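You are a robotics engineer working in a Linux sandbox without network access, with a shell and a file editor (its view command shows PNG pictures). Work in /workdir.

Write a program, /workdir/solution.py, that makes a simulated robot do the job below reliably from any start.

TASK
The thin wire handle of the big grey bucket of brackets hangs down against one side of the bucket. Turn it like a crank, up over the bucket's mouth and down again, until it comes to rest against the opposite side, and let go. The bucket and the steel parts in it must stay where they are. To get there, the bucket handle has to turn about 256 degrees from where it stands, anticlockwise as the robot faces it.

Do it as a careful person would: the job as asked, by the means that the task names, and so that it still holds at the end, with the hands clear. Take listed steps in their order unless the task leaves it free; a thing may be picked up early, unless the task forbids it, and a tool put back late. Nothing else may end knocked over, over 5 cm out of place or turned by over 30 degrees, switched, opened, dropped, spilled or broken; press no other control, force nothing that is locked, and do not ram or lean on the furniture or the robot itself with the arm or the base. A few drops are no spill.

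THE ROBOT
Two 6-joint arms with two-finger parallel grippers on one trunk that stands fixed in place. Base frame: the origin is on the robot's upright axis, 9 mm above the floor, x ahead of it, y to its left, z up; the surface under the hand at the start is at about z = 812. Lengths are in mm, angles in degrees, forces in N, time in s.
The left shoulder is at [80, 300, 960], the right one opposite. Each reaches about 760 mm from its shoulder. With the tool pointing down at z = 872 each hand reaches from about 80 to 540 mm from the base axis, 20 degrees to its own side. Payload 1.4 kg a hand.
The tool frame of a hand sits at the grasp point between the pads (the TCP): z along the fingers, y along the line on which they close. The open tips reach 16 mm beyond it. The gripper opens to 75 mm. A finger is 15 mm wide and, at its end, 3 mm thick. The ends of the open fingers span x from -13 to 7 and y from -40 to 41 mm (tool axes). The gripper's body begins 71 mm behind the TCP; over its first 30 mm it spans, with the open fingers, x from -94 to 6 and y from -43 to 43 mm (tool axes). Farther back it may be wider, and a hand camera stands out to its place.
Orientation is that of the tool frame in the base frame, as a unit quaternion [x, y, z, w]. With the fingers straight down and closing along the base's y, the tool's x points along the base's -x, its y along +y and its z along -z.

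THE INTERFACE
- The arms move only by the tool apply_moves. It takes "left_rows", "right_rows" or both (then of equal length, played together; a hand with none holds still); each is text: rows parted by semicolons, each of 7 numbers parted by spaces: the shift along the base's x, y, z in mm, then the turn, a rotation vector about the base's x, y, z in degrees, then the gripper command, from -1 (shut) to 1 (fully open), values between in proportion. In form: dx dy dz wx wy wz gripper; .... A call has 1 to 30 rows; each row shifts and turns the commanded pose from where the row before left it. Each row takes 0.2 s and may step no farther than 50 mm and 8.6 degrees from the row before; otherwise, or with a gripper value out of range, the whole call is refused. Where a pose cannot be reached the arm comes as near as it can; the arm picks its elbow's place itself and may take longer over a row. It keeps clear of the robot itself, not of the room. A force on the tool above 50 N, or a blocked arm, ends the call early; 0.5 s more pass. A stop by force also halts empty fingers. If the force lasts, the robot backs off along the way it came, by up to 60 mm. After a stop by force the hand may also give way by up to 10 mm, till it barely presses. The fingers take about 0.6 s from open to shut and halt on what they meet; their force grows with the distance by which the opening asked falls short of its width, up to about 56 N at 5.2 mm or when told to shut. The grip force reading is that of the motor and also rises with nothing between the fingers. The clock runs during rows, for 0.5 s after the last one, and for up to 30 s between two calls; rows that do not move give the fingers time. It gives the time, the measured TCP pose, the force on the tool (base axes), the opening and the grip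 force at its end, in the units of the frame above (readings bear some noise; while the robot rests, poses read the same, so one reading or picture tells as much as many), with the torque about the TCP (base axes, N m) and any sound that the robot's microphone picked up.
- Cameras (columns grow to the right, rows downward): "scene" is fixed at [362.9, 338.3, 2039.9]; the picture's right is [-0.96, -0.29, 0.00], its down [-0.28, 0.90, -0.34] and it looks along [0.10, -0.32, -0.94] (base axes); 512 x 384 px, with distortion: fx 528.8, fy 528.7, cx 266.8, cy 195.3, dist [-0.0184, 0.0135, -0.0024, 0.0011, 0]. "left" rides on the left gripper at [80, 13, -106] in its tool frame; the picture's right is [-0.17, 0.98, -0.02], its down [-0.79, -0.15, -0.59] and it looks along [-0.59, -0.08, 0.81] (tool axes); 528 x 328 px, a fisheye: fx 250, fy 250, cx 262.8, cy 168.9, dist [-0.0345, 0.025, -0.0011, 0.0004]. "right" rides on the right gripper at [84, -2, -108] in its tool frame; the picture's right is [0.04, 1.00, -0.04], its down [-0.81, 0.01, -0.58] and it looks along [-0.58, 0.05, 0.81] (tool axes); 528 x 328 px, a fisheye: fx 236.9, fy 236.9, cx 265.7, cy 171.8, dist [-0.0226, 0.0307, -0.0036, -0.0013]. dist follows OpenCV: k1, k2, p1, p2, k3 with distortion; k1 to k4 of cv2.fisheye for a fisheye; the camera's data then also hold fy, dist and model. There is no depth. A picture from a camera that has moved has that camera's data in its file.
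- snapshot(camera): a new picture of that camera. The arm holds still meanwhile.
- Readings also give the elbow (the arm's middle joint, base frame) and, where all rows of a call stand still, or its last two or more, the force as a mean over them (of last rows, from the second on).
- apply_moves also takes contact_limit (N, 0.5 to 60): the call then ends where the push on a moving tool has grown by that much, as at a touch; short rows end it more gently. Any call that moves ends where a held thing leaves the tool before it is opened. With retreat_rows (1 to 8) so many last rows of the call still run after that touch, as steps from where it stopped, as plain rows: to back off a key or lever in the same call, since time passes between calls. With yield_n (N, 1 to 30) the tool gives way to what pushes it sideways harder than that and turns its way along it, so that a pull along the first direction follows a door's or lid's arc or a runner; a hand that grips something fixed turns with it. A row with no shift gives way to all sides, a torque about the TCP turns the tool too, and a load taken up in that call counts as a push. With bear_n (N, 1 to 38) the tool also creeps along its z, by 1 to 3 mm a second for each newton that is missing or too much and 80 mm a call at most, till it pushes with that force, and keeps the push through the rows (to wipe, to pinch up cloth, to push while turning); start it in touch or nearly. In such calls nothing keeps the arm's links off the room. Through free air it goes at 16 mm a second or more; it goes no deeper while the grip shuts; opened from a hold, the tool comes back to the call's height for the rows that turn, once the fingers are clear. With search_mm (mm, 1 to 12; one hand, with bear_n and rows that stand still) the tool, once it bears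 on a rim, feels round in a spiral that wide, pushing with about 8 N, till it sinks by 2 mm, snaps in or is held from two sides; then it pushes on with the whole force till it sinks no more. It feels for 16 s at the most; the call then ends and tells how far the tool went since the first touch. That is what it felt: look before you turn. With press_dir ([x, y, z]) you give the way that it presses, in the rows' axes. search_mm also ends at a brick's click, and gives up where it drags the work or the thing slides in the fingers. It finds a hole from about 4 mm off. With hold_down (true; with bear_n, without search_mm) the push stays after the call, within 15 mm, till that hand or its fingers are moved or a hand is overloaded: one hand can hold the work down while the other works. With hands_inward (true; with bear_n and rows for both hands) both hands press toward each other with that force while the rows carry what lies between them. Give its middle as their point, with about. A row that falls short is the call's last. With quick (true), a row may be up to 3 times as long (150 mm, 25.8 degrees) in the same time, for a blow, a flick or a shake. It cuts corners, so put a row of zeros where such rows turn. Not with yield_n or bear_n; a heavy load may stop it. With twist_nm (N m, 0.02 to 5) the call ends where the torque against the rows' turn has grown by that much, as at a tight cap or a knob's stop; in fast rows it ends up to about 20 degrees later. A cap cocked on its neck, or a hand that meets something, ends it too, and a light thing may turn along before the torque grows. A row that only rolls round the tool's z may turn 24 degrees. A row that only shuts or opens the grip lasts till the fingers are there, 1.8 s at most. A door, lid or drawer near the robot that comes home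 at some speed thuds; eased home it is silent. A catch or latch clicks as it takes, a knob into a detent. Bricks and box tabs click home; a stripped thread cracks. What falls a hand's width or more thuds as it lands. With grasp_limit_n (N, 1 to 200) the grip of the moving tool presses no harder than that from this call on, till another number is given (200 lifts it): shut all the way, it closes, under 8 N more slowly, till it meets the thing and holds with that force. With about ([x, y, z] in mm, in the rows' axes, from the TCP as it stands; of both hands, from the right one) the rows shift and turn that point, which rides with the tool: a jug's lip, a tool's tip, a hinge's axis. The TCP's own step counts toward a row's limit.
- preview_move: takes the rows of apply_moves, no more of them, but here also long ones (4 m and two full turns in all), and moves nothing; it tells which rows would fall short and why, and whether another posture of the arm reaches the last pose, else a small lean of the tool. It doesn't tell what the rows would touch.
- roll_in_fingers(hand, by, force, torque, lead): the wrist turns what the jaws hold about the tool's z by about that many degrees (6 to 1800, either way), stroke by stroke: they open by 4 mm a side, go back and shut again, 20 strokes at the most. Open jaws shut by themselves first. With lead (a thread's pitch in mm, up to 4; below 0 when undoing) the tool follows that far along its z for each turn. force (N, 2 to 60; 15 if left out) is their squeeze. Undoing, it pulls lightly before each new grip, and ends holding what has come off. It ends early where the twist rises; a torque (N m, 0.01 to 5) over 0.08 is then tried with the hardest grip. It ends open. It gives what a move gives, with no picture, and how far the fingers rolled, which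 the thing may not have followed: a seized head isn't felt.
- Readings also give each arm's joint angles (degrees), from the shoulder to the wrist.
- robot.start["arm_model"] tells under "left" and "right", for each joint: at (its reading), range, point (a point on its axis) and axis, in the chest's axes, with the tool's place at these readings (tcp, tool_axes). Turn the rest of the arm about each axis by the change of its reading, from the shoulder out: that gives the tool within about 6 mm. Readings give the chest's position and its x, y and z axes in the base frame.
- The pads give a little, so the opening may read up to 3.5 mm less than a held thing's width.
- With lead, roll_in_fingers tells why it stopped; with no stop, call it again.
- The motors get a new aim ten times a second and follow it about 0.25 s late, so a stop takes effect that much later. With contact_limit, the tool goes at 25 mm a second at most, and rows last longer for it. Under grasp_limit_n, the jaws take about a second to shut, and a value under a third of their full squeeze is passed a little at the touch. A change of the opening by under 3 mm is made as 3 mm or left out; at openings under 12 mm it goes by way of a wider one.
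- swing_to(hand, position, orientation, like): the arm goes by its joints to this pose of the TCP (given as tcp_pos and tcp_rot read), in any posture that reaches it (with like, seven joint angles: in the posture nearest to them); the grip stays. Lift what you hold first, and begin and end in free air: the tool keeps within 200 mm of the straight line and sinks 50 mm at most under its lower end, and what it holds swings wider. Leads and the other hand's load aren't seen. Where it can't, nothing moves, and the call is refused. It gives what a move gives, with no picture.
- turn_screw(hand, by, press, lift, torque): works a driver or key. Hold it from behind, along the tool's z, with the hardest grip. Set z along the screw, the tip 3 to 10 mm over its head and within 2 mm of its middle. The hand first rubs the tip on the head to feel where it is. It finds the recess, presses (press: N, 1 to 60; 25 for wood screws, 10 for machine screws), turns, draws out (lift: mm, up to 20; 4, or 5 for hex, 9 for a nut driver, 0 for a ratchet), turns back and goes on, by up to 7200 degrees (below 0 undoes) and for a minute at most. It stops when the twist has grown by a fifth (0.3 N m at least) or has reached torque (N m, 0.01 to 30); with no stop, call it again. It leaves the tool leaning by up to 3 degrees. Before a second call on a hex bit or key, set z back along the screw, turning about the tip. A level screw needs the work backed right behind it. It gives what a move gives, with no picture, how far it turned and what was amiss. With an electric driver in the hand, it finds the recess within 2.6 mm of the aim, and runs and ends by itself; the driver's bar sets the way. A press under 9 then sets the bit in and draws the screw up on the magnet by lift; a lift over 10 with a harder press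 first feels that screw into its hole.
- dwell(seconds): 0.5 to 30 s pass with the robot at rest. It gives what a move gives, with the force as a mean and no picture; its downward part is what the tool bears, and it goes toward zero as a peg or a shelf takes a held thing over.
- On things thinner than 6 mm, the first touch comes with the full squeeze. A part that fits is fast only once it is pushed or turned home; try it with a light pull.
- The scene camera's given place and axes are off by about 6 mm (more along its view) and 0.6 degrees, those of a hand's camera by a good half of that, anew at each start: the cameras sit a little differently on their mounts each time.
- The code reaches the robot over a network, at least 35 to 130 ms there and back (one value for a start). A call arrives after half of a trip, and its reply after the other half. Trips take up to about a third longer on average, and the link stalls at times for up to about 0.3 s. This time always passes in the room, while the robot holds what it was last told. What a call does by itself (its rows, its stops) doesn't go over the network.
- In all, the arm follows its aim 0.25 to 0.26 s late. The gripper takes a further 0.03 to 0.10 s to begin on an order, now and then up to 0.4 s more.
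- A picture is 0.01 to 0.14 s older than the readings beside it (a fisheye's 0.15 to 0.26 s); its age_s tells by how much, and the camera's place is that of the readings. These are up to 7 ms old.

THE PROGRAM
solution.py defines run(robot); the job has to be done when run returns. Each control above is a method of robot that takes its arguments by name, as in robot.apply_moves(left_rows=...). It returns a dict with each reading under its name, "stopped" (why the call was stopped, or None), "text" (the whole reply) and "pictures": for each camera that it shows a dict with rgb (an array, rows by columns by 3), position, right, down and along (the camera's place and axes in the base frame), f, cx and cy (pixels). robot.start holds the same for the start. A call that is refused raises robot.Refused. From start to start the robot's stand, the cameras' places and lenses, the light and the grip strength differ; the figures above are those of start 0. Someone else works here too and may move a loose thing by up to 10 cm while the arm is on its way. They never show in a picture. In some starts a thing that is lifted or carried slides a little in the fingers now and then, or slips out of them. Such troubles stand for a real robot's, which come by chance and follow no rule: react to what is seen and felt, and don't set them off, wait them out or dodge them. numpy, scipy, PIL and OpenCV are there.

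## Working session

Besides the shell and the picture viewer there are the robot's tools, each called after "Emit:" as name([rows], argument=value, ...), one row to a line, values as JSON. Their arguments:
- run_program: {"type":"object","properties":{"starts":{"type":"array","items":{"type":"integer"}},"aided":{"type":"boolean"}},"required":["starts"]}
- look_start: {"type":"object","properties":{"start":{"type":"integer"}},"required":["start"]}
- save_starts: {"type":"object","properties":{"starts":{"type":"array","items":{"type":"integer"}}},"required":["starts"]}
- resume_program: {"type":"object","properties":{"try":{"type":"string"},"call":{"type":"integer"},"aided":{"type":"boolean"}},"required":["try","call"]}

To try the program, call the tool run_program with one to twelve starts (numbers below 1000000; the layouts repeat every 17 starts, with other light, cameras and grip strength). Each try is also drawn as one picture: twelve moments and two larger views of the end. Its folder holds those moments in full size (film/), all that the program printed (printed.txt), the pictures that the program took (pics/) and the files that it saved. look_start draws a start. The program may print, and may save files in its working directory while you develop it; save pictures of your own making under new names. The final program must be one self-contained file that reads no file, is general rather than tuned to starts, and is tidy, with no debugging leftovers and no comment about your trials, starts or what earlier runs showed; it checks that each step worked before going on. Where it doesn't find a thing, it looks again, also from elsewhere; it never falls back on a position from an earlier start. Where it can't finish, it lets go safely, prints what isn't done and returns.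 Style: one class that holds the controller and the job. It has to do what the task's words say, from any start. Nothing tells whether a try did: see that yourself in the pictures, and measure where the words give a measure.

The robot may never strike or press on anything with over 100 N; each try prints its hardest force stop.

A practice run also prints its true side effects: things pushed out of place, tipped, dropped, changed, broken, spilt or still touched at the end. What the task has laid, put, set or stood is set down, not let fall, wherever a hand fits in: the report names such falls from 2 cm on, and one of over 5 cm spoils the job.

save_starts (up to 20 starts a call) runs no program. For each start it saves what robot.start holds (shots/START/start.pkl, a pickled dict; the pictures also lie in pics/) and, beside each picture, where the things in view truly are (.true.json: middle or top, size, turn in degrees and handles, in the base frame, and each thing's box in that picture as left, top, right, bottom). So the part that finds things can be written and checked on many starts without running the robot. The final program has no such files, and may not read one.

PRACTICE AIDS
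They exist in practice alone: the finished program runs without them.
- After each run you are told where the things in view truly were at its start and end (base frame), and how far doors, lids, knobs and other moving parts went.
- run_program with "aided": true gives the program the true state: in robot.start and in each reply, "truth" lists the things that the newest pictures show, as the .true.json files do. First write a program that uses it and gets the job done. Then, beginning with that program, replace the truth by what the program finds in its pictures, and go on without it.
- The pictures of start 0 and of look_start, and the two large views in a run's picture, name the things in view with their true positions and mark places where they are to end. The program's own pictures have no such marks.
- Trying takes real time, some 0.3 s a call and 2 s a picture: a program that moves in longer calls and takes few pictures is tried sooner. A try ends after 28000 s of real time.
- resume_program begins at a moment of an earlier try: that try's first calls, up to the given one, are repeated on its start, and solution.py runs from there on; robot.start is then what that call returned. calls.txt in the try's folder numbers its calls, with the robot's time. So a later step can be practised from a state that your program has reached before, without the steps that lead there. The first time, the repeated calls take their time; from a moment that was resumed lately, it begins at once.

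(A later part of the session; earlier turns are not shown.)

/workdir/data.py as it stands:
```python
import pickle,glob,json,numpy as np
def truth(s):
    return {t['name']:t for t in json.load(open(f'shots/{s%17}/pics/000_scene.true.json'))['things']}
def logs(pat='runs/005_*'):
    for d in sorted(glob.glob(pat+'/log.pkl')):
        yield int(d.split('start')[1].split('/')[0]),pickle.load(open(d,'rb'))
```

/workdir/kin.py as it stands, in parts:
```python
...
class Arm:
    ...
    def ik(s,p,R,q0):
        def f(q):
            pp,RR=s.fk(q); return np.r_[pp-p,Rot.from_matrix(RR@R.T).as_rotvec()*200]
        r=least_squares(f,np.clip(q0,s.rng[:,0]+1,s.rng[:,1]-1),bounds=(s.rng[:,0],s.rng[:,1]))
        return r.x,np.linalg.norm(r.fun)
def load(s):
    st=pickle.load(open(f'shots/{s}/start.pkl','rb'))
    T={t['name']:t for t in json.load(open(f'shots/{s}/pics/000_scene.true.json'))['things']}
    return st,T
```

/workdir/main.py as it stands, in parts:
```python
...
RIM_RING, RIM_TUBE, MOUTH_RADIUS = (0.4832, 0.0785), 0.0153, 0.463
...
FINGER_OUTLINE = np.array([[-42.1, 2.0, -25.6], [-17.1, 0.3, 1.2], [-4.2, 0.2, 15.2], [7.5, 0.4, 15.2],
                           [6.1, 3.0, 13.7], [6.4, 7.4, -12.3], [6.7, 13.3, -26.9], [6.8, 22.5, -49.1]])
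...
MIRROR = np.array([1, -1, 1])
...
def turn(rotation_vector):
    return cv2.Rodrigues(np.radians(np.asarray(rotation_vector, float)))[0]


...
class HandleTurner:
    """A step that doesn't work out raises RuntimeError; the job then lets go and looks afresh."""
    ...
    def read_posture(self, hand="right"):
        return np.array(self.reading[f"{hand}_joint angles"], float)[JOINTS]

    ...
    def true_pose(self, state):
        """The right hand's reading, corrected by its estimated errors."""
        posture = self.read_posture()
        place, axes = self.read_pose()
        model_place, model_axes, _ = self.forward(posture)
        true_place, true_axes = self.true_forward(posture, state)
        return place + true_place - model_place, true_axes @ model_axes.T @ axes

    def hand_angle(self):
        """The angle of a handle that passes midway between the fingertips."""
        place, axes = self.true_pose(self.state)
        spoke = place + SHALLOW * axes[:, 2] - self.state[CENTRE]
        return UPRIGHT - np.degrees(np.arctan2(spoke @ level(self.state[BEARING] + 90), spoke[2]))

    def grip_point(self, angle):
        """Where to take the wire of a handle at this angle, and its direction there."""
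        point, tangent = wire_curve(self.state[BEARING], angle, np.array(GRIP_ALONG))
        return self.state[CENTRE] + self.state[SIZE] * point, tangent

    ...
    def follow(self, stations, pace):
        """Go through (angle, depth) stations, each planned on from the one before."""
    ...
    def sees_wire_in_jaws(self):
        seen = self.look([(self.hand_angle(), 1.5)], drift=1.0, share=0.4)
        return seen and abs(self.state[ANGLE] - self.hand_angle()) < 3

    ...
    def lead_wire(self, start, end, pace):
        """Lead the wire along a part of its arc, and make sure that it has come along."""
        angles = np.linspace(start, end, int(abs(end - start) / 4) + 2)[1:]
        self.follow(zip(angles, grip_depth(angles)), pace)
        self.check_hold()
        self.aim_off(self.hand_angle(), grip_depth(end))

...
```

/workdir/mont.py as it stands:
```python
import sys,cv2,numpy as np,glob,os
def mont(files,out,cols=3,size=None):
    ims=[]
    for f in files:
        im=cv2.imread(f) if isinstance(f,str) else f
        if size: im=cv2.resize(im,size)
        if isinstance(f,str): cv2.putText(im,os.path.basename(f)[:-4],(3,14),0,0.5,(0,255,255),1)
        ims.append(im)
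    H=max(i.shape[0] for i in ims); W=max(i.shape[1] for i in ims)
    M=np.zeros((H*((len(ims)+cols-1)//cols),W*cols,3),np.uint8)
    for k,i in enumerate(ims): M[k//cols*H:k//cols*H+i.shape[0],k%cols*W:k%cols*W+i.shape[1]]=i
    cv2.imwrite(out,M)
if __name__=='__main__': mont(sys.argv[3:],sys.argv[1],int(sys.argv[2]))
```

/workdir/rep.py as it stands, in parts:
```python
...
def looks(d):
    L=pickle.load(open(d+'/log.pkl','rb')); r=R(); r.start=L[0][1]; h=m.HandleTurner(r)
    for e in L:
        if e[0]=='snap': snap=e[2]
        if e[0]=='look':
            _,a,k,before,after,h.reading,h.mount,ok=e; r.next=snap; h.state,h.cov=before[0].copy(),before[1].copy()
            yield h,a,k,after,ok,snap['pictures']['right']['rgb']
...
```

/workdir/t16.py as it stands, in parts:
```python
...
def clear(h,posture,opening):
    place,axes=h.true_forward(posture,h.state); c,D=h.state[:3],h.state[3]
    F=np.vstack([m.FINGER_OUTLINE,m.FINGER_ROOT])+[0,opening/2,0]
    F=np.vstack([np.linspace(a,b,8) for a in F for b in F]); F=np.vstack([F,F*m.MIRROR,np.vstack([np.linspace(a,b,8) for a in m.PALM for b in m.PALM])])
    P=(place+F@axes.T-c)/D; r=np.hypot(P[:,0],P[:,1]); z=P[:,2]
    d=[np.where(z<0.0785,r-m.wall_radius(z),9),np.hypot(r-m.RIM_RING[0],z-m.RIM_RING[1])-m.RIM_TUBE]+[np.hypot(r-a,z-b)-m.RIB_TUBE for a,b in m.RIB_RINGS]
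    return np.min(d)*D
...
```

View /workdir/m.png

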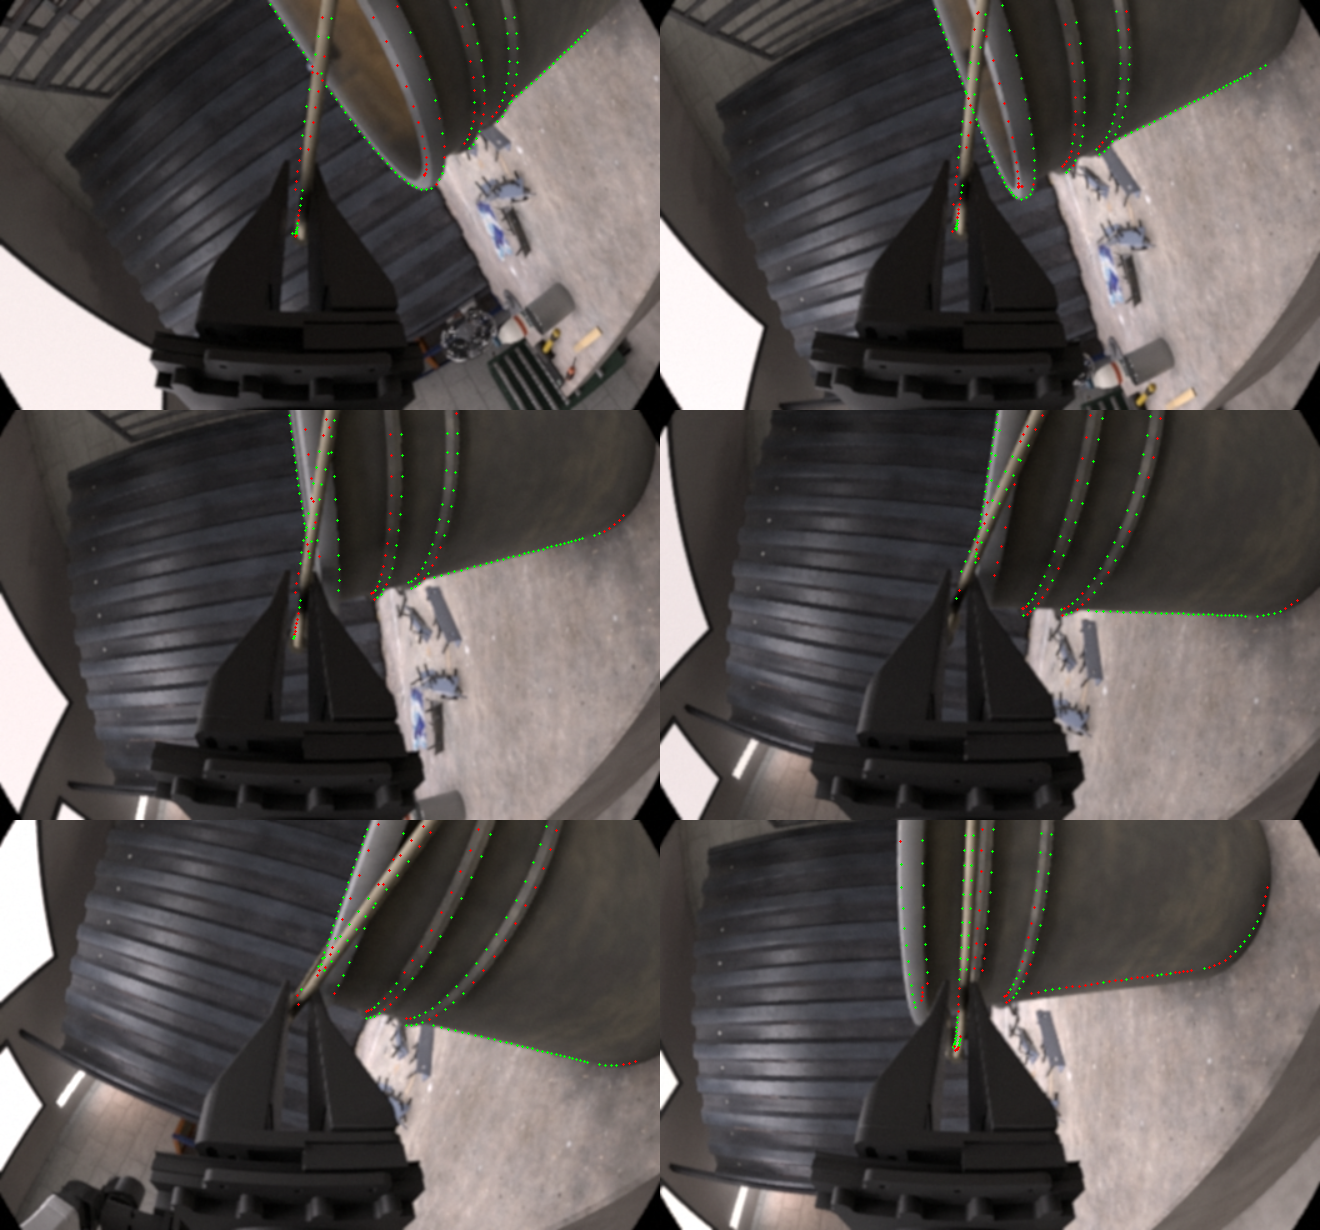

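```bash
cd /workdir && export OMP_NUM_THREADS=1 OPENBLAS_NUM_THREADS=1 && ls -d runs/*/log.pkl | tr '\n' ' ' && cat > t19.py <<'E'
# commanded minus read posture at each stop
import main as m, numpy as np, pickle, sys, glob
from kin import Arm
from scipy.spatial.transform import Rotation as Rot
np.set_printoptions(precision=1,suppress=True,linewidth=190,sign=' ',floatmode='fixed')
def track(d):
    L=pickle.load(open(d+'/log.pkl','rb')); st=L[0][1]; arm=Arm(st,'right')
    p,A=np.array(st['right_tcp_pos'],float),Rot.from_quat(st['right_tcp_rot']).as_matrix(); q=arm.at.copy()
    for e in L:
        if e[0]=='move' and 'right_rows' in e[1]:
            Q=[q]
            for row in e[1]['right_rows'].split(';'):
                v=np.array(row.split(),float); p=p+v[:3]; A=m.turn(v[3:6])@A; q,_=arm.ik(p,A,q); Q.append(q)
            o=e[2]; rd=np.array(o['right_joint angles'])[m.JOINTS]
            yield np.array(Q),rd,v[6],(p-o['right_tcp_pos'])@A,o
            if o['stopped'] or 'out of reach' in o['text']: return
if __name__=='__main__':
  for d in sys.argv[1:]:
    print(d)
    for Q,rd,g,dp,o in track(d):
        print('%.1f'%g,'dq',Q[-1]-Q[max(-len(Q),-4)],'lag',Q[-1]-rd,'tool',dp)
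E
python t19.py runs/018_start5015 runs/018_start654321 | cut -c1-150 | head -60
```

```text
runs/002_start0/log.pkl runs/004_start0/log.pkl runs/004_start1/log.pkl runs/005_start102/log.pkl runs/005_start104/log.pkl runs/005_start108/log.pkl runs/005_start109/log.pkl runs/005_start110/log.pkl runs/005_start113/log.pkl runs/005_start117/log.pkl runs/005_start118/log.pkl runs/007_start204/log.pkl runs/007_start206/log.pkl runs/008_start205/log.pkl runs/008_start207/log.pkl runs/008_start208/log.pkl runs/008_start209/log.pkl runs/008_start210/log.pkl runs/008_start211/log.pkl runs/008_start212/log.pkl runs/008_start213/log.pkl runs/008_start214/log.pkl runs/008_start215/log.pkl runs/008_start219/log.pkl runs/008_start220/log.pkl runs/009_start215/log.pkl runs/010_start206/log.pkl runs/010_start215/log.pkl runs/011_start215/log.pkl runs/011_start223/log.pkl runs/011_start227/log.pkl runs/011_start229/log.pkl runs/012_start215/log.pkl runs/012_start221/log.pkl runs/012_start223/log.pkl runs/013_start224/log.pkl runs/013_start226/log.pkl runs/014_start224/log.pkl runs/014_start238/log.pkl runs/015_start215/log.pkl runs/015_start227/log.pkl runs/015_start238/log.pkl runs/018_start5015/log.pkl runs/018_start654321/log.pkl runs/018_start5015
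1.0 dq [-2.7 -5.4 -6.7 12.1 -0.0 -2.7] lag [-1.1 -0.7 -0.4  0.4 -0.1 -1.3] tool [ 1.1 -6.4 -5.4]
1.0 dq [ 3.8 -6.5  3.6 -6.5 -4.9 -2.4] lag [-0.2  0.2 -0.4 -0.1 -0.4 -0.9] tool [-2.2 -1.4 -0.2]
-0.1 dq [ -1.2   4.9   2.8 -11.3  -2.4  13.3] lag [-0.3  0.5  0.2 -0.0 -0.5 -0.0] tool [-2.4 -3.8 -1.7]
-0.1 dq [ 1.1  1.2 -2.1  0.8  1.2 -0.3] lag [ 0.2  0.4 -0.7  0.8  0.1 -0.1] tool [-1.4 -1.7  2.9]
-0.1 dq [ 0.2  0.5 -0.3 -0.1  0.2 -0.0] lag [ 0.3  0.4 -0.6  0.7  0.3 -0.1] tool [-0.8 -1.4  3.3]
-0.1 dq [ 1.4  1.1 -1.9  0.6  1.4  0.1] lag [ 0.2  0.7 -0.5  0.2  0.0 -0.1] tool [-1.6 -3.4  2.5]
-0.1 dq [ 0.6  0.5 -0.7  0.3  0.7 -0.1] lag [ 0.2  0.6 -0.6  0.4  0.1 -0.3] tool [-1.4 -2.0  2.3]
-0.8 dq [ 0.0  0.0  0.0  0.0  0.0  0.0] lag [ 0.1  0.3 -0.5  0.6  0.1 -0.4] tool [-0.8 -0.7  1.8]
-0.8 dq [-1.6 -2.5 -4.0  7.7 -3.2 -7.1] lag [-0.1 -1.1 -0.9  0.4 -0.2 -0.0] tool [ 1.9 13.5 -0.7]
-0.8 dq [-0.5 -2.5 -4.3  8.6 -1.1 -7.6] lag [-0.2 -1.2 -0.8  0.3 -0.7 -0.2] tool [ 1.3 13.3 -2.8]
-0.8 dq [ 0.5 -2.2 -4.7  9.0  1.0 -7.8] lag [ 0.2 -1.1 -1.0  0.6  0.2 -0.6] tool [-0.7 12.7 -0.9]
-0.8 dq [ 1.6 -1.7 -4.9  8.3  3.2 -7.4] lag [ 0.2 -0.7 -1.3  0.7 -0.3 -0.4] tool [-1.4 13.0 -1.9]
-0.8 dq [ 3.6 -0.1 -5.8  6.8  6.1 -6.6] lag [ 0.3 -0.8 -0.7  0.5 -0.1 -0.2] tool [-2.4 10.7 -3.9]
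-0.8 dq [ 4.5  0.2 -5.4  5.8  7.8 -6.5] lag [ 0.3 -0.1 -1.4  1.3  0.1 -0.4] tool [-3.2  5.7 -3.5]
-0.8 dq [ 5.8  1.7 -5.6  4.5  9.7 -6.4] lag [ 0.3  1.0 -1.8  1.3  0.3 -0.3] tool [ 0.4  1.6  2.3]
-0.8 dq [ 6.0  3.4 -5.8  3.2 10.1 -6.3] lag [ 0.4  0.3 -0.1  0.0  0.8 -0.4] tool [ 2.3  1.7  1.8]
-0.8 dq [ 5.0  5.2 -6.5  2.5  9.0 -6.1] lag [ 0.1  1.5 -2.6  1.3  0.6 -0.4] tool [-0.7  0.4  1.4]
-0.8 dq [ 3.5  4.9 -4.1 -0.4  7.1 -6.5] lag [ 0.1  2.8 -5.2  2.4  0.6 -0.5] tool [ 0.0  0.4  0.8]
-0.8 dq [ 2.8  1.9  2.0 -2.5  5.9 -5.3] lag [ 0.2  3.5 -6.5  2.8  1.0 -0.3] tool [-1.7  0.1 -0.3]
-0.8 dq [ 1.6 -2.1 11.2 -9.3  3.8 -6.5] lag [ 0.4  0.0 -0.6  0.1  0.7 -0.3] tool [-1.4 -3.2 -3.7]
-0.8 dq [  0.6  -0.8   9.0 -11.1   1.9  -8.9] lag [ 0.5 -0.2  0.4 -1.1  1.0 -1.1] tool [-0.5 -3.0 -5.0]
-0.8 dq [  0.0  -0.2   8.2 -12.7   0.2 -10.6] lag [ 0.4 -0.1  0.7 -1.7  0.7 -1.4] tool [ 0.4 -0.3 -3.8]
-0.8 dq [ -0.5   0.2   7.2 -11.2  -1.5  -9.8] lag [-0.2  0.7  0.3 -1.3 -0.2 -1.0] tool [-1.8  4.2  1.4]
-0.8 dq [-0.4 -0.3  2.2 -1.8 -1.1 -1.8] lag [-0.1 -0.2 -0.0 -0.4 -0.5 -0.5] tool [ 0.6 -2.7  0.8]
-0.1 dq [ 0.0  0.0  0.0  0.0  0.0  0.0] lag [-0.1 -0.2 -0.0 -0.6 -0.4 -0.5] tool [ 1.2 -2.7  0.7]
-0.1 dq [ 1.2 -0.6  1.1 -0.5  1.1  0.0] lag [ 0.2 -1.0  0.6 -1.7  0.3 -1.2] tool [ 5.7 -7.1 -2.5]
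-0.1 dq [ -6.8  -2.7   0.0   1.7 -10.6   4.8] lag [-24.5 -24.3  -3.5  14.1 -46.1  34.5] tool [ -77.1 -157.9  -35.6]
runs/018_start654321
1.0 dq [-2.8 -5.3 -6.8 12.1  0.0 -2.8] lag [-0.2 -0.8 -0.4  0.2 -0.0 -0.2] tool [ 0.4 -1.5 -4.9]
1.0 dq [ 0.9 -2.6  4.5 -6.8 -4.0 -3.0] lag [ 0.3 -0.6  0.6 -0.6 -0.4 -0.2] tool [-1.7  2.7 -0.2]
-0.1 dq [-1.4  5.9 -0.3 -9.6 -3.1 13.4] lag [-0.2  0.5 -0.3 -0.3 -0.3  0.2] tool [-1.7 -2.1 -0.9]
-0.1 dq [ 1.4  0.3 -1.6  1.1  1.6  0.0] lag [ 0.2  0.5 -0.5  0.9  0.4 -0.0] tool [-3.2 -3.1  2.0]
-0.1 dq [ 0.1  0.7 -0.6 -0.1  0.1  0.0] lag [ 0.2  0.5 -0.3  0.9  0.4  0.0] tool [-2.4 -3.2  2.2]
-0.1 dq [ 1.2  0.5 -1.2  0.6  1.2 -0.0] lag [ 0.2  0.5 -0.3  0.8  0.5 -0.1] tool [-2.7 -3.9  2.4]
-0.1 dq [ 0.5  0.3 -0.6  0.1  0.5  0.0] lag [ 0.2  0.7 -0.5  0.6  0.5 -0.2] tool [-3.1 -4.4  2.2]
-0.8 dq [ 0.0  0.0  0.0  0.0  0.0  0.0] lag [ 0.2  0.7 -0.5 -0.0  0.1  0.3] tool [-1.7 -3.3  1.4]
-0.8 dq [-1.0 -3.5 -1.8  7.1 -2.5 -7.8] lag [-0.2 -1.0 -0.8  0.4 -0.4 -0.3] tool [-1.0 11.1 -0.5]
-0.8 dq [-0.3 -4.1 -1.1  8.2 -0.7 -8.8] lag [-0.2 -0.8 -0.9 -0.1 -0.4 -0.0] tool [-1.9 11.0 -0.6]
-0.8 dq [ 0.4 -4.4 -0.7  8.1  1.1 -8.9] lag [ 0.1 -1.0 -0.9  0.2  0.1 -0.1] tool [-3.9 11.5  0.1]
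-0.8 dq [ 1.1 -4.6 -0.1  6.5  2.9 -7.8] lag [ 0.3 -0.8 -0.7 -0.2 -0.1  0.1] tool [-3.7 10.8  0.9]
-0.8 dq [ 2.8 -3.9  0.0  4.0  5.4 -6.4] lag [ 0.5 -1.1 -0.3 -0.1  0.3 -0.3] tool [-4.2 10.1 -0.4]
-0.8 dq [ 3.4 -4.1  1.0  2.9  6.8 -6.3] lag [ 0.2 -0.8  0.2  0.3  0.2 -0.2] tool [-0.8  4.1 -1.8]
-0.8 dq [ 4.9 -3.0  1.0  1.6  8.8 -6.3] lag [ 0.2 -0.7  0.3  0.4  0.2 -0.0] tool [ 0.7  2.8 -2.3]
-0.8 dq [ 6.0 -1.1  0.7  0.0 10.1 -6.4] lag [ 0.3 -0.4  0.3  0.4  0.7 -0.3] tool [ 0.5  1.1 -2.4]
-0.8 dq [ 5.8  1.2  0.4 -1.6  9.8 -6.4] lag [ 0.1  0.6  0.5 -0.8  0.7 -0.2] tool [ 5.8  1.6  3.7]
-0.8 dq [ 4.5  3.0  0.2 -3.2  8.1 -6.4] lag [ 0.1  0.5  0.4 -0.7  0.7 -0.3] tool [ 4.1  2.4  1.9]
-0.8 dq [ 3.6  3.1  0.9 -4.4  6.5 -6.4] lag [ 0.0  0.3  0.4 -0.9  0.6 -0.4] tool [ 2.0  1.3  0.8]
-0.8 dq [ 2.1  4.2  0.7 -6.1  4.2 -7.1] lag [ 0.0  0.7  0.1 -1.2  0.8 -0.6] tool [ 1.1  1.7  1.0]
-0.8 dq [ 0.8  4.6  0.7 -7.6  1.9 -8.1] lag [ 0.3  1.6  0.5  0.7 -0.2  0.1] tool [ 1.2 17.2 -0.5]
-0.8 dq [-0.0  4.5  0.9 -8.0  0.0 -8.4] lag [ 0.3  3.7  1.8  5.3 -1.2  2.5] tool [-2.8 49.8 -0.1]
-0.8 dq [-0.7  2.2  1.1 -1.2 -1.3 -3.6] lag [-0.3  5.8  2.6 10.5 -0.9  4.6] tool [-14.1  80.8   4.2]
-0.8 dq [-0.8  0.8  1.0 -1.1 -1.3 -2.1] lag [-1.9  7.1  3.3 16.3  0.3  4.7] tool [-23.8 109.7  18.6]
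-0.8 dq [-0.4  0.8  0.9 -2.3 -0.8 -2.3] lag [-2.1  6.9  3.4 17.6  1.2  5.3] tool [-25.6 112.6  19.4]
-0.8 dq [-0.0 -0.3  1.1  0.2 -0.1 -0.1] lag [-2.0  6.7  3.7 18.2  1.8  5.2] tool [-25.7 114.5  18.9]
-0.8 dq [-0.1 -0.2  1.1 -0.1 -0.3 -0.4] lag [-1.9  6.9  3.9 18.3  2.6  5.2] tool [-26.3 117.8  18.4]
-0.8 dq [-0.3  0.6  0.8 -1.7 -0.4 -1.5] lag [-1.9  7.2  3.8 18.3  3.8  5.0] tool [-26.9 121.1  18.4]
-0.8 dq [-0.3  0.4  1.1 -1.6 -0.5 -1.2] lag [-1.9  7.6  4.2 17.4  4.6  4.8] tool [-27.2 125.0  17.9]
-0.8 dq [ 0.3  4.0  0.7 -6.9  0.8 -7.1] lag [ 0.2  0.9  0.1 -1.9  0.6 -0.7] tool [-0.6  2.9 -0.9]
-0.8 dq [-0.2  3.7  0.9 -6.7 -0.5 -7.0] lag [-0.0  0.3  0.2 -0.4 -0.4 -0.1] tool [-1.1  2.2  0.3]
```

```bash
cd /workdir && export OMP_NUM_THREADS=1 OPENBLAS_NUM_THREADS=1 && cat > t20.py <<'E'
from t19 import *
for d in ['011_start215','011_start223','011_start227','011_start229','012_start221','013_start226','014_start224','014_start238','018_start5015','018_start654321','008_start205','008_start207','008_start208','008_start209','008_start210','008_start211','008_start212','008_start213']:
    X=[];Y=[]
    for Q,rd,g,dp,o in track('runs/'+d):
        if np.linalg.norm(dp)>16 or rd[2]<50: continue
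        if g<-.5 and d<'009': continue
        X.append(Q[-1]-Q[max(-len(Q),-4)]);Y.append(Q[-1]-rd)
    X=np.array(X);Y=np.array(Y)
    pos=np.array([np.median(Y[X[:,j]>.7,j]) for j in range(6)]);neg=np.array([np.median(Y[X[:,j]<-.7,j]) for j in range(6)])
    print(d.ljust(16),'b',np.round((pos-neg)/2*100),'off',np.round((pos+neg)/2*100))
E
python t20.py 2>/dev/null
cat > t21.py <<'E'
# estimated clearance and depth at the stops beside the bucket
import main as m, numpy as np, sys
from rep import looks
from t16 import clear
np.set_printoptions(precision=1,suppress=True,linewidth=190)
for d in sys.argv[1:]:
    o=[]
    for h,a,k,after,ok,rgb in looks(d):
        h.state=after
        if h.reading['right_gripper_width']>15: continue
        ang=h.hand_angle(); p,A=h.true_pose(after); g,t=h.grip_point(ang); w=(g-p)@A; tt=t@A
        if abs(ang-90)>55: o.append('%.0f: c%.1f z%.1f z0 %.1f tilt%.0f'%(ang,clear(h,h.read_posture(),9),w[2],w[2]+(1.6-w[0])*tt[2]/tt[0],np.degrees(np.arctan(tt[2]/tt[0]))))
    print(d,' | '.join(o[:14]))
E
python t21.py runs/011_start215 runs/011_start223 runs/011_start227 runs/011_start229 runs/018_start5015 runs/018_start654321
```

```text
011_start215     b [ 26.0  54.0  68.0  74.0  37.0  29.0] off [  1.0   1.0   1.0 -47.0  12.0 -17.0]
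011_start223     b [ 17.0  76.0  37.0  83.0  27.0  30.0] off [  3.0 -17.0 -21.0 -36.0   2.0 -15.0]
011_start227     b [ 16.0  82.0  43.0  57.0  29.0  43.0] off [  1.0 -13.0 -24.0 -41.0   0.0 -13.0]
011_start229     b [ 19.0  66.0  35.0  31.0  38.0  35.0] off [ -6.0   1.0 -31.0 -14.0 -18.0   3.0]
012_start221     b [ 27.0  68.0  53.0  23.0  32.0  39.0] off [ 11.0 -11.0 -18.0  -1.0  -1.0   7.0]
013_start226     b [ 19.0  71.0  45.0  52.0  43.0  35.0] off [  7.0 -19.0 -17.0 -16.0   4.0  -1.0]
014_start224     b [ 23.0  64.0  54.0  53.0  34.0  33.0] off [  3.0  10.0 -55.0 -14.0 -13.0   4.0]
014_start238     b [ 25.0  68.0  42.0  43.0  21.0  36.0] off [ -1.0 -14.0 -15.0  -2.0  -4.0   7.0]
018_start5015    b [ 25.0  74.0  54.0  47.0  25.0  20.0] off [ -2.0 -17.0 -31.0  10.0 -16.0 -22.0]
018_start654321  b [ 21.0  70.0  39.0  42.0  43.0  17.0] off [  0.0  -9.0  -9.0 -33.0   0.0  -6.0]
008_start205     b [ 25.0  61.0  33.0  68.0  46.0  43.0] off [  8.0   1.0  25.0 -31.0  14.0  11.0]
008_start207     b [ 22.0  78.0  39.0  34.0  33.0  23.0] off [ 2.0 10.0 -2.0 -4.0 -3.0  2.0]
008_start208     b [ 13.0  70.0  54.0  58.0  22.0  40.0] off [ -8.0   6.0  -8.0 -41.0  -2.0  11.0]
008_start209     b [ 28.0  75.0  38.0  50.0  46.0  39.0] off [ -2.0  20.0 -15.0 -34.0  -5.0   0.0]
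008_start210     b [ 14.0  60.0  40.0  28.0  40.0  38.0] off [ -7.0  -1.0   3.0  -3.0 -17.0 -11.0]
008_start211     b [ 28.0  56.0  24.0  16.0  39.0  12.0] off [ 4.0  1.0 -5.0 14.0  7.0 -8.0]
008_start212     b [ 36.0  70.0  26.0  42.0  44.0  39.0] off [ -8.0   5.0  -9.0  -8.0 -13.0  -6.0]
008_start213     b [ 34.0  52.0  47.0  37.0  28.0  44.0] off [ -6.0   4.0 -22.0  18.0 -16.0 -17.0]
runs/011_start215 -27: c16.0 z7.3 z0 7.6 tilt-19 | -10: c15.2 z4.5 z0 4.7 tilt-16 | 6: c9.1 z6.7 z0 6.4 tilt-14 | 22: c13.5 z6.5 z0 6.2 tilt-16 | 150: c29.3 z5.1 z0 5.0 tilt-16 | 167: c5.9 z5.9 z0 5.7 tilt-15 | 183: c15.3 z6.3 z0 5.7 tilt-16 | 199: c16.1 z8.9 z0 7.7 tilt-18 | 215: c11.9 z10.3 z0 8.1 tilt-24 | 217: c9.6 z9.6 z0 7.4 tilt-25
runs/011_start223 -30: c13.5 z9.7 z0 10.1 tilt-20 | -14: c13.6 z7.9 z0 7.3 tilt-17 | 3: c9.0 z6.5 z0 5.6 tilt-15 | 21: c7.4 z5.5 z0 4.6 tilt-16 | 153: c18.3 z6.9 z0 6.1 tilt-17 | 169: c3.3 z6.2 z0 5.6 tilt-15 | 185: c9.2 z4.4 z0 3.7 tilt-16 | 200: c13.7 z10.7 z0 9.6 tilt-18 | 217: c7.8 z9.9 z0 8.8 tilt-24
runs/011_start227 -30: c13.6 z8.6 z0 10.1 tilt-20 | -13: c17.0 z8.8 z0 8.2 tilt-16 | 4: c9.6 z8.0 z0 6.9 tilt-15 | 20: c6.8 z5.5 z0 4.4 tilt-16 | 152: c19.4 z6.0 z0 4.8 tilt-17 | 168: c3.9 z6.5 z0 5.3 tilt-15 | 184: c12.5 z7.1 z0 5.7 tilt-15 | 200: c13.5 z9.4 z0 8.4 tilt-18 | 217: c6.4 z7.2 z0 6.2 tilt-24
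runs/011_start229 -29: c13.3 z8.1 z0 8.5 tilt-20 | -12: c15.5 z7.4 z0 6.9 tilt-17 | 4: c10.1 z8.1 z0 6.7 tilt-15 | 20: c7.1 z6.4 z0 5.0 tilt-16 | 152: c20.4 z6.4 z0 5.4 tilt-17 | 168: c4.0 z7.4 z0 6.3 tilt-15 | 185: c10.7 z5.6 z0 4.3 tilt-15 | 199: c13.4 z8.9 z0 8.3 tilt-18 | 216: c7.8 z8.1 z0 7.3 tilt-24 | 218: c5.9 z7.8 z0 7.0 tilt-25
runs/018_start5015 -38: c11.7 z10.4 z0 10.2 tilt-24 | -28: c19.6 z10.0 z0 11.0 tilt-20 | -12: c19.9 z7.6 z0 7.3 tilt-16 | 5: c13.2 z9.6 z0 8.7 tilt-14 | 21: c13.0 z7.7 z0 6.9 tilt-16 | 155: c20.0 z5.9 z0 5.1 tilt-16 | 171: c6.0 z6.5 z0 5.9 tilt-15 | 185: c17.2 z9.0 z0 8.4 tilt-15 | 199: c22.5 z15.1 z0 13.8 tilt-18 | 217: c13.5 z11.8 z0 11.5 tilt-24
runs/018_start654321 -37: c9.4 z9.7 z0 9.4 tilt-24 | -29: c16.1 z10.8 z0 10.8 tilt-20 | -12: c17.4 z9.8 z0 9.0 tilt-16 | 3: c12.4 z9.2 z0 8.2 tilt-15 | 20: c9.1 z9.5 z0 8.2 tilt-16 | 153: c20.6 z9.0 z0 7.8 tilt-17 | 162: c7.9 z8.9 z0 8.2 tilt-15 | 163: c7.1 z8.7 z0 8.4 tilt-15 | 164: c5.9 z8.0 z0 7.7 tilt-17 | 164: c5.0 z7.5 z0 7.3 tilt-22 | 165: c4.8 z6.8 z0 6.7 tilt-23 | 165: c4.2 z6.7 z0 6.4 tilt-24 | 164: c4.7 z7.3 z0 7.2 tilt-25 | 165: c5.4 z7.4 z0 7.6 tilt-27
```

```bash
cd /workdir && cat > exp6.py <<'E'

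def _clear(h):
    place,axes=h.true_pose(h.state); c,D=h.state[:3],h.state[3]
    F=FINGER_OUTLINE+[0,h.reading['right_gripper_width']/2,0]
    F=np.vstack([np.linspace(a,b,8) for a in F for b in F]); F=np.vstack([F,F*MIRROR])
    P=(place+F@axes.T-c)/D; r=np.hypot(P[:,0],P[:,1]); z=P[:,2]
    return (np.hypot(r-RIM_RING[0],z-RIM_RING[1])-RIM_TUBE).min()*D
def _z(h):
    p,A=h.true_pose(h.state); return ((h.grip_point(h.hand_angle())[0]-p)@A)[2]
_OUT=[]
def _probe(h,angle,depths):
    o=[]; cmd=angle
    for d in depths:
        h.follow([(cmd,d)],pace=3.0); ok=h.sees_wire_in_jaws(); cmd+=0.6*np.clip(angle-h.hand_angle(),-3,3)
        o.append('%g:a%.0f z%.1f c%.1f%s'%(d,h.hand_angle(),_z(h),_clear(h),'' if ok else '?'))
        if not ok and d>12: break
    _OUT.append(' | '.join(o)); open('probe.txt','w').write('\n'.join(_OUT)+'\n')
def _crank(h,side):
    global SHALLOW
    SHALLOW=12.5
    def go(a,b):
        s=np.linspace(a,b,int(abs(b-a)/16)+2)
        for x,y in zip(s,s[1:]): h.lead_wire(x,y,12.0)
    go(h.hand_angle(),12)
    _probe(h,9,[12,10,8,6,4,2,0,-3,-6,12])
    go(12,152); 
    _probe(h,167,[14,14,12,10,8,6,4,2,0,-3,-6,10,12,13,14,15,16,17,18,19,20,21,22,23,24,25,26])
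HandleTurner.crank=_crank
E
cat main.py debug.py exp6.py > solution.py
```

```text
(no output)
```

Emit:
run_program(starts=[654321,229,223,310,312], aided=true)

```text
start 654321: the program ran to its end; ended at 135 s after 120 calls; force stops 0; side effects: none; picture: runs/019_start654321/film.png
truly, at the start (base frame, mm): bucket handle middle [638.0, -128.0, 874.0], turned to -38.0 degrees (shut -38.0, open 218.0); narrow bolt strap middle [522.0, -46.0, 903.0], turned 18.0 degrees; wide bolt strap middle [596.0, -83.0, 874.0], turned -7.0 degrees; narrow bolt strap middle [589.0, -88.0, 866.0], turned 176.0 degrees; rusty bracket middle [545.0, -41.0, 837.0], turned 108.0 degrees; bare bracket middle [579.0, -58.0, 877.0], turned 13.0 degrees; bare bracket middle [531.0, -49.0, 765.0], turned -71.0 degrees; bare bracket middle [597.0, -76.0, 801.0], turned 16.0 degrees; scaly bracket middle [576.0, -519.0, 727.0], turned -87.0 degrees; wide bolt strap middle [541.0, 6.0, 889.0], turned 16.0 degrees; rusty bracket middle [544.0, -3.0, 877.0], turned 16.0 degrees; bucket middle [582.0, -27.0, 854.0], turned 49.0 degrees; bare bracket middle [588.0, -26.0, 837.0], turned 108.0 degrees; wide bolt strap middle [584.0, -20.0, 879.0], turned 108.0 degrees; bare bracket middle [571.0, -29.0, 765.0], turned -74.0 degrees; rusty bracket middle [591.0, -61.0, 729.0], turned -162.0 degrees
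truly, at the end (base frame, mm): bucket handle middle [527.0, 74.0, 874.0], turned to 218.0 degrees (shut -38.0, open 218.0); wire brush middle [488.0, -571.0, 732.0], turned -78.0 degrees; scaly bracket middle [576.0, -519.0, 727.0], turned -87.0 degrees; brush can middle [526.0, 807.0, 768.0], turned -86.0 degrees
truly, parts that move: bucket handle turns from -38 (shut) to 218 (open) degrees: -38 at the start, -38 to 218 on the way, 218 at the end
look False ['0.87 0.25'] [588.2 -25.1 96
The handle rests against the far side, 256 degrees round.

start 229: the program ran to its end; ended at 129 s after 116 calls; force stops 0; side effects: none; picture: runs/019_start229/film.png
truly, at the start (base frame, mm): bucket handle middle [638.0, -128.0, 874.0], turned to -38.0 degrees (shut -38.0, open 218.0); narrow bolt strap middle [522.0, -46.0, 903.0], turned 18.0 degrees; wide bolt strap middle [596.0, -83.0, 874.0], turned -7.0 degrees; narrow bolt strap middle [589.0, -88.0, 866.0], turned 176.0 degrees; rusty bracket middle [545.0, -41.0, 837.0], turned 108.0 degrees; bare bracket middle [579.0, -58.0, 877.0], turned 13.0 degrees; bare bracket middle [597.0, -76.0, 801.0], turned 16.0 degrees; wide bolt strap middle [541.0, 6.0, 889.0], turned 16.0 degrees; scaly bracket middle [576.0, -519.0, 727.0], turned -87.0 degrees; rusty bracket middle [544.0, -3.0, 877.0], turned 16.0 degrees; bucket middle [582.0, -27.0, 854.0], turned 49.0 degrees; bare bracket middle [588.0, -26.0, 837.0], turned 108.0 degrees; bare bracket middle [589.0, -32.0, 801.0], turned 17.0 degrees; wide bolt strap middle [584.0, -20.0, 880.0], turned 108.0 degrees; wire brush middle [488.0, -571.0, 732.0], turned -78.0 degrees; rusty bracket middle [569.0, 9.0, 801.0], turned 19.0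 degrees
truly, at the end (base frame, mm): bucket handle middle [527.0, 74.0, 874.0], turned to 218.0 degrees (shut -38.0, open 218.0); wire brush middle [488.0, -571.0, 732.0], turned -78.0 degrees; scaly bracket middle [576.0, -519.0, 727.0], turned -87.0 degrees; brush can middle [526.0, 807.0, 768.0], turned -86.0 degrees
truly, parts that move: bucket handle turns from -38 (shut) to 218 (open) degrees: -38 at the start, -38 to 218 on the way, 218 at the end
look False ['0.85 0.26'] [584.5 -27.3 96
The handle rests against the far side, 256 degrees round.

start 223: the program ran to its end; ended at 134 s after 118 calls; force stops 0; side effects: none; picture: runs/019_start223/film.png
truly, at the start (base frame, mm): bucket handle middle [667.0, -96.0, 865.0], turned to -38.0 degrees (shut -38.0, open 218.0); narrow bolt strap middle [551.0, -20.0, 893.0], turned 20.0 degrees; wide bolt strap middle [568.0, 30.0, 880.0], turned 19.0 degrees; scaly bracket middle [616.0, -477.0, 722.0], turned -79.0 degrees; rusty bracket middle [571.0, 21.0, 868.0], turned 19.0 degrees; wide bolt strap middle [625.0, -54.0, 865.0], turned -5.0 degrees; wire brush middle [527.0, -537.0, 727.0], turned -90.0 degrees; narrow bolt strap middle [618.0, -59.0, 857.0], turned 179.0 degrees; rusty bracket middle [574.0, -15.0, 829.0], turned 111.0 degrees; rusty bracket middle [595.0, 34.0, 794.0], turned 22.0 degrees; bare bracket middle [607.0, -31.0, 868.0], turned 16.0 degrees; bare bracket middle [560.0, -24.0, 759.0], turned -69.0 degrees; bare bracket middle [589.0, 49.0, 724.0], turned -161.0 degrees; wide bolt strap middle [610.0, 6.0, 870.0], turned 110.0 degrees; bucket middle [609.0, 0.0, 845.0], turned 51.0 degrees; bare bracket middle [614.0, 1.0, 829.0], turned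 110.0 degrees
truly, at the end (base frame, mm): bucket handle middle [552.0, 96.0, 864.0], turned to 218.0 degrees (shut -38.0, open 218.0); wire brush middle [527.0, -537.0, 727.0], turned -90.0 degrees; scaly bracket middle [616.0, -477.0, 722.0], turned -79.0 degrees; brush can middle [523.0, 806.0, 762.0], turned -84.0 degrees
truly, parts that move: bucket handle turns from -38 (shut) to 218 (open) degrees: -38 at the start, -38 to 218 on the way, 218 at the end
look False ['0.79 0.24'] [612.2   1.6 95
The handle rests against the far side, 256 degrees round.

start 310: the program ran to its end; ended at 135 s after 120 calls; force stops 0; side effects: none; picture: runs/019_start310/film.png
truly, at the start (base frame, mm): bucket handle middle [680.0, -130.0, 961.0], turned to -38.0 degrees (shut -38.0, open 218.0); scaly bracket middle [552.0, -547.0, 800.0], turned -96.0 degrees; bare bracket middle [574.0, -30.0, 841.0], turned -78.0 degrees; wide bolt strap middle [640.0, -76.0, 961.0], turned -14.0 degrees; narrow bolt strap middle [565.0, -25.0, 993.0], turned 10.0 degrees; wire brush middle [461.0, -589.0, 805.0], turned -99.0 degrees; bare bracket middle [643.0, -68.0, 881.0], turned 8.0 degrees; narrow bolt strap middle [632.0, -80.0, 952.0], turned 169.0 degrees; rusty bracket middle [591.0, -23.0, 920.0], turned 101.0 degrees; wide bolt strap middle [593.0, 29.0, 978.0], turned 9.0 degrees; bare bracket middle [625.0, -46.0, 964.0], turned 6.0 degrees; bare bracket middle [621.0, 46.0, 801.0], turned -171.0 degrees; rusty bracket middle [595.0, 18.0, 964.0], turned 9.0 degrees; rusty bracket middle [638.0, -51.0, 801.0], turned -170.0 degrees; rusty bracket middle [624.0, 28.0, 881.0], turned 12.0 degrees; bare bracket middle [621.0, -14.0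, 841.0], turned -81.0 degrees
truly, at the end (base frame, mm): bucket handle middle [587.0, 106.0, 961.0], turned to 218.0 degrees (shut -38.0, open 218.0); wire brush middle [461.0, -589.0, 805.0], turned -99.0 degrees; scaly bracket middle [552.0, -547.0, 800.0], turned -96.0 degrees; rust-spotted bracket middle [656.0, -567.0, 800.0], turned -86.0 degrees
truly, parts that move: bucket handle turns from -38 (shut) to 218 (open) degrees: -38 at the start, -38 to 218 on the way, 218 at the end
look False ['0.63 0.37'] [ 642.   -11.  
pinch test True
look False ['0.78 0.24'] [ 641.   -12.2 
The handle rests against the far side, 256 degrees round.

start 312: the program ran to its end; ended at 131 s after 122 calls; force stops 0; side effects: none; picture: runs/019_start312/film.png
truly, at the start (base frame, mm): bucket handle middle [702.0, -187.0, 889.0], turned to -38.0 degrees (shut -38.0, open 218.0); narrow bolt strap middle [597.0, -91.0, 918.0], turned 11.0 degrees; wide bolt strap middle [666.0, -137.0, 889.0], turned -14.0 degrees; rusty bracket middle [620.0, -89.0, 852.0], turned 101.0 degrees; bare bracket middle [605.0, -96.0, 780.0], turned -78.0 degrees; narrow bolt strap middle [658.0, -141.0, 881.0], turned 169.0 degrees; bare bracket middle [652.0, -111.0, 892.0], turned 6.0 degrees; rusty bracket middle [623.0, -52.0, 892.0], turned 9.0 degrees; bucket middle [659.0, -80.0, 869.0], turned 42.0 degrees; wide bolt strap middle [622.0, -43.0, 904.0], turned 10.0 degrees; bare bracket middle [664.0, -80.0, 852.0], turned 101.0 degrees; bare bracket middle [647.0, -81.0, 780.0], turned -80.0 degrees; bare bracket middle [665.0, -86.0, 816.0], turned 10.0 degrees; rusty bracket middle [663.0, -114.0, 744.0], turned -169.0 degrees; wide bolt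 strap middle [661.0, -74.0, 894.0], turned 101.0 degrees; wire brush middle [496.0, -589.0, 749.0], turned -101.0 degrees
truly, at the end (base frame, mm): bucket handle middle [616.0, 27.0, 889.0], turned to 218.0 degrees (shut -38.0, open 218.0); wire brush middle [496.0, -589.0, 749.0], turned -101.0 degrees; scaly bracket middle [592.0, -581.0, 742.0], turned -79.0 degrees
truly, parts that move: bucket handle turns from -38 (shut) to 218 (open) degrees: -38 at the start, -38 to 218 on the way, 218 at the end
look False ['0.80 0.23'] [663.3 -85.6 97
The handle rests against the far side, 256 degrees round.
```

```bash
cd /workdir && cp main.py solution.py && tail -n 3 runs/019*/probe.txt
```

```text
==> runs/019_start223/probe.txt <==
12:a8 z12.2 c9.1 | 10:a7 z11.1 c8.3 | 8:a8 z10.7 c8.0 | 6:a8 z8.3 c6.0 | 4:a8 z6.4 c4.5 | 2:a7 z3.9 c2.9 | 0:a6 z1.9 c2.0 | -3:a7 z1.3 c1.2 | -6:a7 z1.2 c1.2 | 12:a13 z6.8 c4.2
14:a166 z10.8 c6.9 | 14:a166 z10.6 c6.7 | 12:a167 z9.2 c5.9 | 10:a167 z8.7 c5.7 | 8:a168 z8.0 c5.5 | 6:a168 z7.6 c4.6 | 4:a169 z6.2 c2.8 | 2:a169 z4.0 c0.9 | 0:a169 z3.5 c0.2 | -3:a169 z3.3 c-0.1 | -6:a169 z3.0 c-0.4 | 10:a164 z6.2 c2.8 | 12:a164 z6.5 c2.6 | 13:a163 z9.5 c6.3 | 14:a165 z10.8 c6.7 | 15:a166 z11.5 c7.4 | 16:a167 z12.6 c8.9 | 17:a167 z13.2 c9.4 | 18:a167 z13.9 c10.1 | 19:a168 z14.4 c10.8 | 20:a168 z14.9 c11.2 | 21:a170 z16.5 c11.9 | 22:a169 z18.7 c14.2?

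==> runs/019_start229/probe.txt <==
12:a7 z10.8 c8.8 | 10:a7 z10.6 c8.5 | 8:a6 z9.8 c8.9 | 6:a5 z7.9 c9.1 | 4:a7 z6.0 c4.8 | 2:a8 z3.6 c2.3 | 0:a8 z1.0 c-0.8 | -3:a8 z0.8 c-0.9 | -6:a8 z0.8 c-0.9 | 12:a12 z5.3 c3.2
14:a165 z10.5 c6.6 | 14:a166 z11.1 c7.6 | 12:a166 z10.4 c7.1 | 10:a167 z9.8 c6.8 | 8:a167 z9.4 c6.7 | 6:a168 z8.7 c6.2 | 4:a168 z7.1 c4.6 | 2:a168 z4.6 c2.3 | 0:a168 z3.1 c1.1 | -3:a168 z2.7 c0.8 | -6:a168 z2.6 c0.9 | 10:a167 z5.2 c2.0 | 12:a167 z6.5 c3.7 | 13:a168 z8.3 c4.6 | 14:a167 z10.0 c6.6 | 15:a167 z9.9 c6.6 | 16:a167 z11.1 c7.6 | 17:a167 z12.6 c8.9 | 18:a167 z13.3 c9.7 | 19:a167 z14.9 c11.2 | 20:a167 z16.1 c12.6 | 21:a167 z18.2 c14.7?

==> runs/019_start310/probe.txt <==
12:a9 z10.1 c9.3 | 10:a8 z9.7 c9.3 | 8:a8 z9.1 c8.9 | 6:a8 z8.5 c8.7 | 4:a8 z5.9 c5.9 | 2:a9 z4.2 c3.4 | 0:a10 z1.9 c1.0 | -3:a9 z0.1 c-0.5 | -6:a9 z-0.1 c-0.6 | 12:a6 z6.3 c8.8
14:a164 z11.4 c9.5 | 14:a166 z10.9 c8.6 | 12:a167 z9.9 c7.7 | 10:a167 z9.3 c7.4 | 8:a167 z9.1 c7.2 | 6:a167 z8.8 c7.1 | 4:a167 z6.6 c4.9 | 2:a168 z5.9 c4.4 | 0:a167 z2.4 c0.8 | -3:a167 z1.1 c0.3 | -6:a167 z0.8 c0.2 | 10:a169 z3.5 c1.2 | 12:a170 z6.1 c3.2 | 13:a170 z6.2 c3.1 | 14:a168 z8.1 c5.4 | 15:a168 z8.6 c6.0 | 16:a166 z10.3 c7.7 | 17:a166 z11.0 c8.2 | 18:a166 z12.5 c9.8 | 19:a166 z13.3 c10.7 | 20:a167 z15.6 c13.1 | 21:a167 z15.7 c13.3 | 22:a167 z18.6 c16.4?

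==> runs/019_start312/probe.txt <==
12:a7 z11.8 c9.6 | 10:a7 z10.9 c9.0 | 8:a7 z9.5 c7.8 | 6:a6 z6.6 c6.6 | 4:a6 z4.2 c4.7 | 2:a7 z2.2 c1.9 | 0:a8 z1.2 c0.5 | -3:a8 z1.0 c0.4 | -6:a8 z0.9 c0.4 | 12:a13 z5.5 c4.1
14:a165 z10.7 c6.7 | 14:a166 z10.6 c6.7 | 12:a167 z10.2 c6.6 | 10:a168 z9.5 c6.5 | 8:a168 z9.2 c5.9 | 6:a168 z8.2 c4.9 | 4:a168 z5.5 c2.7 | 2:a168 z3.1 c1.0 | 0:a168 z2.5 c0.7 | -3:a168 z2.1 c0.6 | -6:a168 z1.9 c0.4 | 10:a168 z3.6 c0.8 | 12:a168 z5.8 c2.5 | 13:a167 z7.4 c4.3 | 14:a167 z8.5 c5.2 | 15:a167 z9.8 c6.4 | 16:a167 z11.0 c7.6 | 17:a167 z11.7 c8.0 | 18:a167 z12.6 c9.1 | 19:a167 z12.9 c9.5 | 20:a167 z15.2 c11.4 | 21:a167 z15.9 c12.1 | 22:a167 z18.0 c14.5 | 23:a167 z18.5 c14.8 | 24:a167 z19.1 c15.3?

==> runs/019_start654321/probe.txt <==
12:a7 z11.3 c9.3 | 10:a7 z10.5 c8.7 | 8:a6 z9.4 c9.1 | 6:a6 z8.0 c8.6 | 4:a7 z5.6 c5.2 | 2:a9 z3.2 c1.1 | 0:a9 z2.0 c0.5 | -3:a8 z1.8 c0.4 | -6:a8 z1.6 c0.4 | 12:a12 z6.3 c4.2
14:a165 z11.3 c7.6 | 14:a166 z11.4 c7.8 | 12:a167 z9.6 c7.0 | 10:a168 z8.6 c6.3 | 8:a167 z7.8 c5.5 | 6:a168 z6.0 c3.3 | 4:a168 z4.9 c2.6 | 2:a168 z3.0 c0.8 | 0:a169 z2.1 c0.0 | -3:a169 z1.4 c-0.4 | -6:a169 z-0.1 c-1.4 | 10:a164 z3.5 c0.2 | 12:a165 z6.7 c3.3 | 13:a166 z8.8 c5.0 | 14:a166 z10.1 c6.4 | 15:a166 z11.3 c7.6 | 16:a165 z15.0 c11.3 | 17:a167 z15.7 c11.9 | 18:a167 z16.0 c12.4 | 19:a167 z16.2 c12.7 | 20:a167 z16.5 c12.9 | 21:a168 z17.7 c14.0 | 22:a170 z17.6 c13.1 | 23:a167 z19.6 c15.6?
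```

```bash
cd /workdir && export OMP_NUM_THREADS=1 OPENBLAS_NUM_THREADS=1 && python - <<'E'
import main as m, numpy as np, cv2
from rep import looks
from mont import mont
np.set_printoptions(precision=2,suppress=True,linewidth=190)
ims=[]
for i,(h,a,k,after,ok,rgb) in enumerate(looks('runs/018_start654321')):
    if i in (14,15,16,17,18,19,21,25,27):
        h.state=after; p,A=h.true_pose(after); c=after[:3]
        tips=np.array([[x,y,15.5] for y in(-6,6) for x in(-4,7)]); P=p+tips@A.T-c
        print(i,'ang %.1f'%h.hand_angle(),'r',np.hypot(P[:,0],P[:,1]),'z',P[:,2],'bear',np.degrees(np.arctan2(P[:,1],P[:,0]))[[0,1]]-after[4],'F',h.reading['right_wrist_force'],'T',h.reading['right_ft_torque'],h.reading['right_grip_force'])
        if i>=15 and i not in(21,25): ims.append(cv2.resize(np.clip(rgb[90:200,190:320,::-1].astype(float)*2.2,0,255).astype(np.uint8),None,fx=3.3,fy=3.3,interpolation=cv2.INTER_CUBIC))
mont(ims,'m.png',3)
E
ls runs/018_start654321/film
```

```text
14 ang 119.2 r [105.37 106.12 110.09 110.27] z [113.13 104.77 106.03  97.68] bear [ -32.13 -388.28] F [-1.0, -0.5, 1.3] T [-0.03, 0.08, 0.04] 0.4
15 ang 136.3 r [126.66 125.33 131.16 129.42] z [91.15 84.93 81.63 75.4 ] bear [-43.04 -38.96] F [2.2, 2.7, 0.7] T [0.04, 0.03, 0.05] 0.1
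16 ang 152.9 r [151.16 148.62 154.44 151.66] z [64.02 60.03 53.01 49.02] bear [-47.69 -43.89] F [2.4, 2.3, 1.2] T [-0.05, 0.07, 0.08] 0.2
17 ang 161.9 r [158.08 155.01 159.72 156.53] z [46.19 44.08 34.45 32.34] bear [-50.25 -46.46] F [0.4, 1.3, 4.6] T [-0.05, 0.0, 0.05] 0.1
18 ang 163.1 r [159.87 156.62 159.87 156.57] z [43.96 43.25 31.98 31.28] bear [-51.16 -47.36] F [0.1, -1.1, 10.4] T [-0.08, -0.12, 0.02] 0.1
19 ang 164.2 r [160.47 156.91 159.27 155.72] z [41.59 42.04 29.65 30.09] bear [-51.67 -47.92] F [-2.9, -0.9, 16.0] T [-0.19, -0.22, -0.04] 0.0
21 ang 164.7 r [161.13 156.71 158.75 154.36] z [40.33 41.76 28.58 30.01] bear [-52.38 -48.79] F [-10.0, -1.5, 19.7] T [-0.02, -0.31, 0.0] 0.1
25 ang 164.4 r [163.5  158.49 160.48 155.53] z [41.32 43.4  29.74 31.82] bear [-52.59 -49.18] F [-7.2, 1.4, 21.8] T [-0.22, -0.23, 0.07] 0.1
27 ang 178.0 r [169.96 166.98 171.27 168.26] z [10.    9.4  -1.93 -2.52] bear [-47.57 -43.98] F [0.0, -0.4, 0.8] T [-0.03, 0.08, 0.06] 0.2
00_0s.png
01_6s.png
02_16s.png
03_23s.png
04_35s.png
05_48s.png
06_63s.png
07_77s.png
08_90s.png
09_97s.png
10_98s.png
11_105s.png
```

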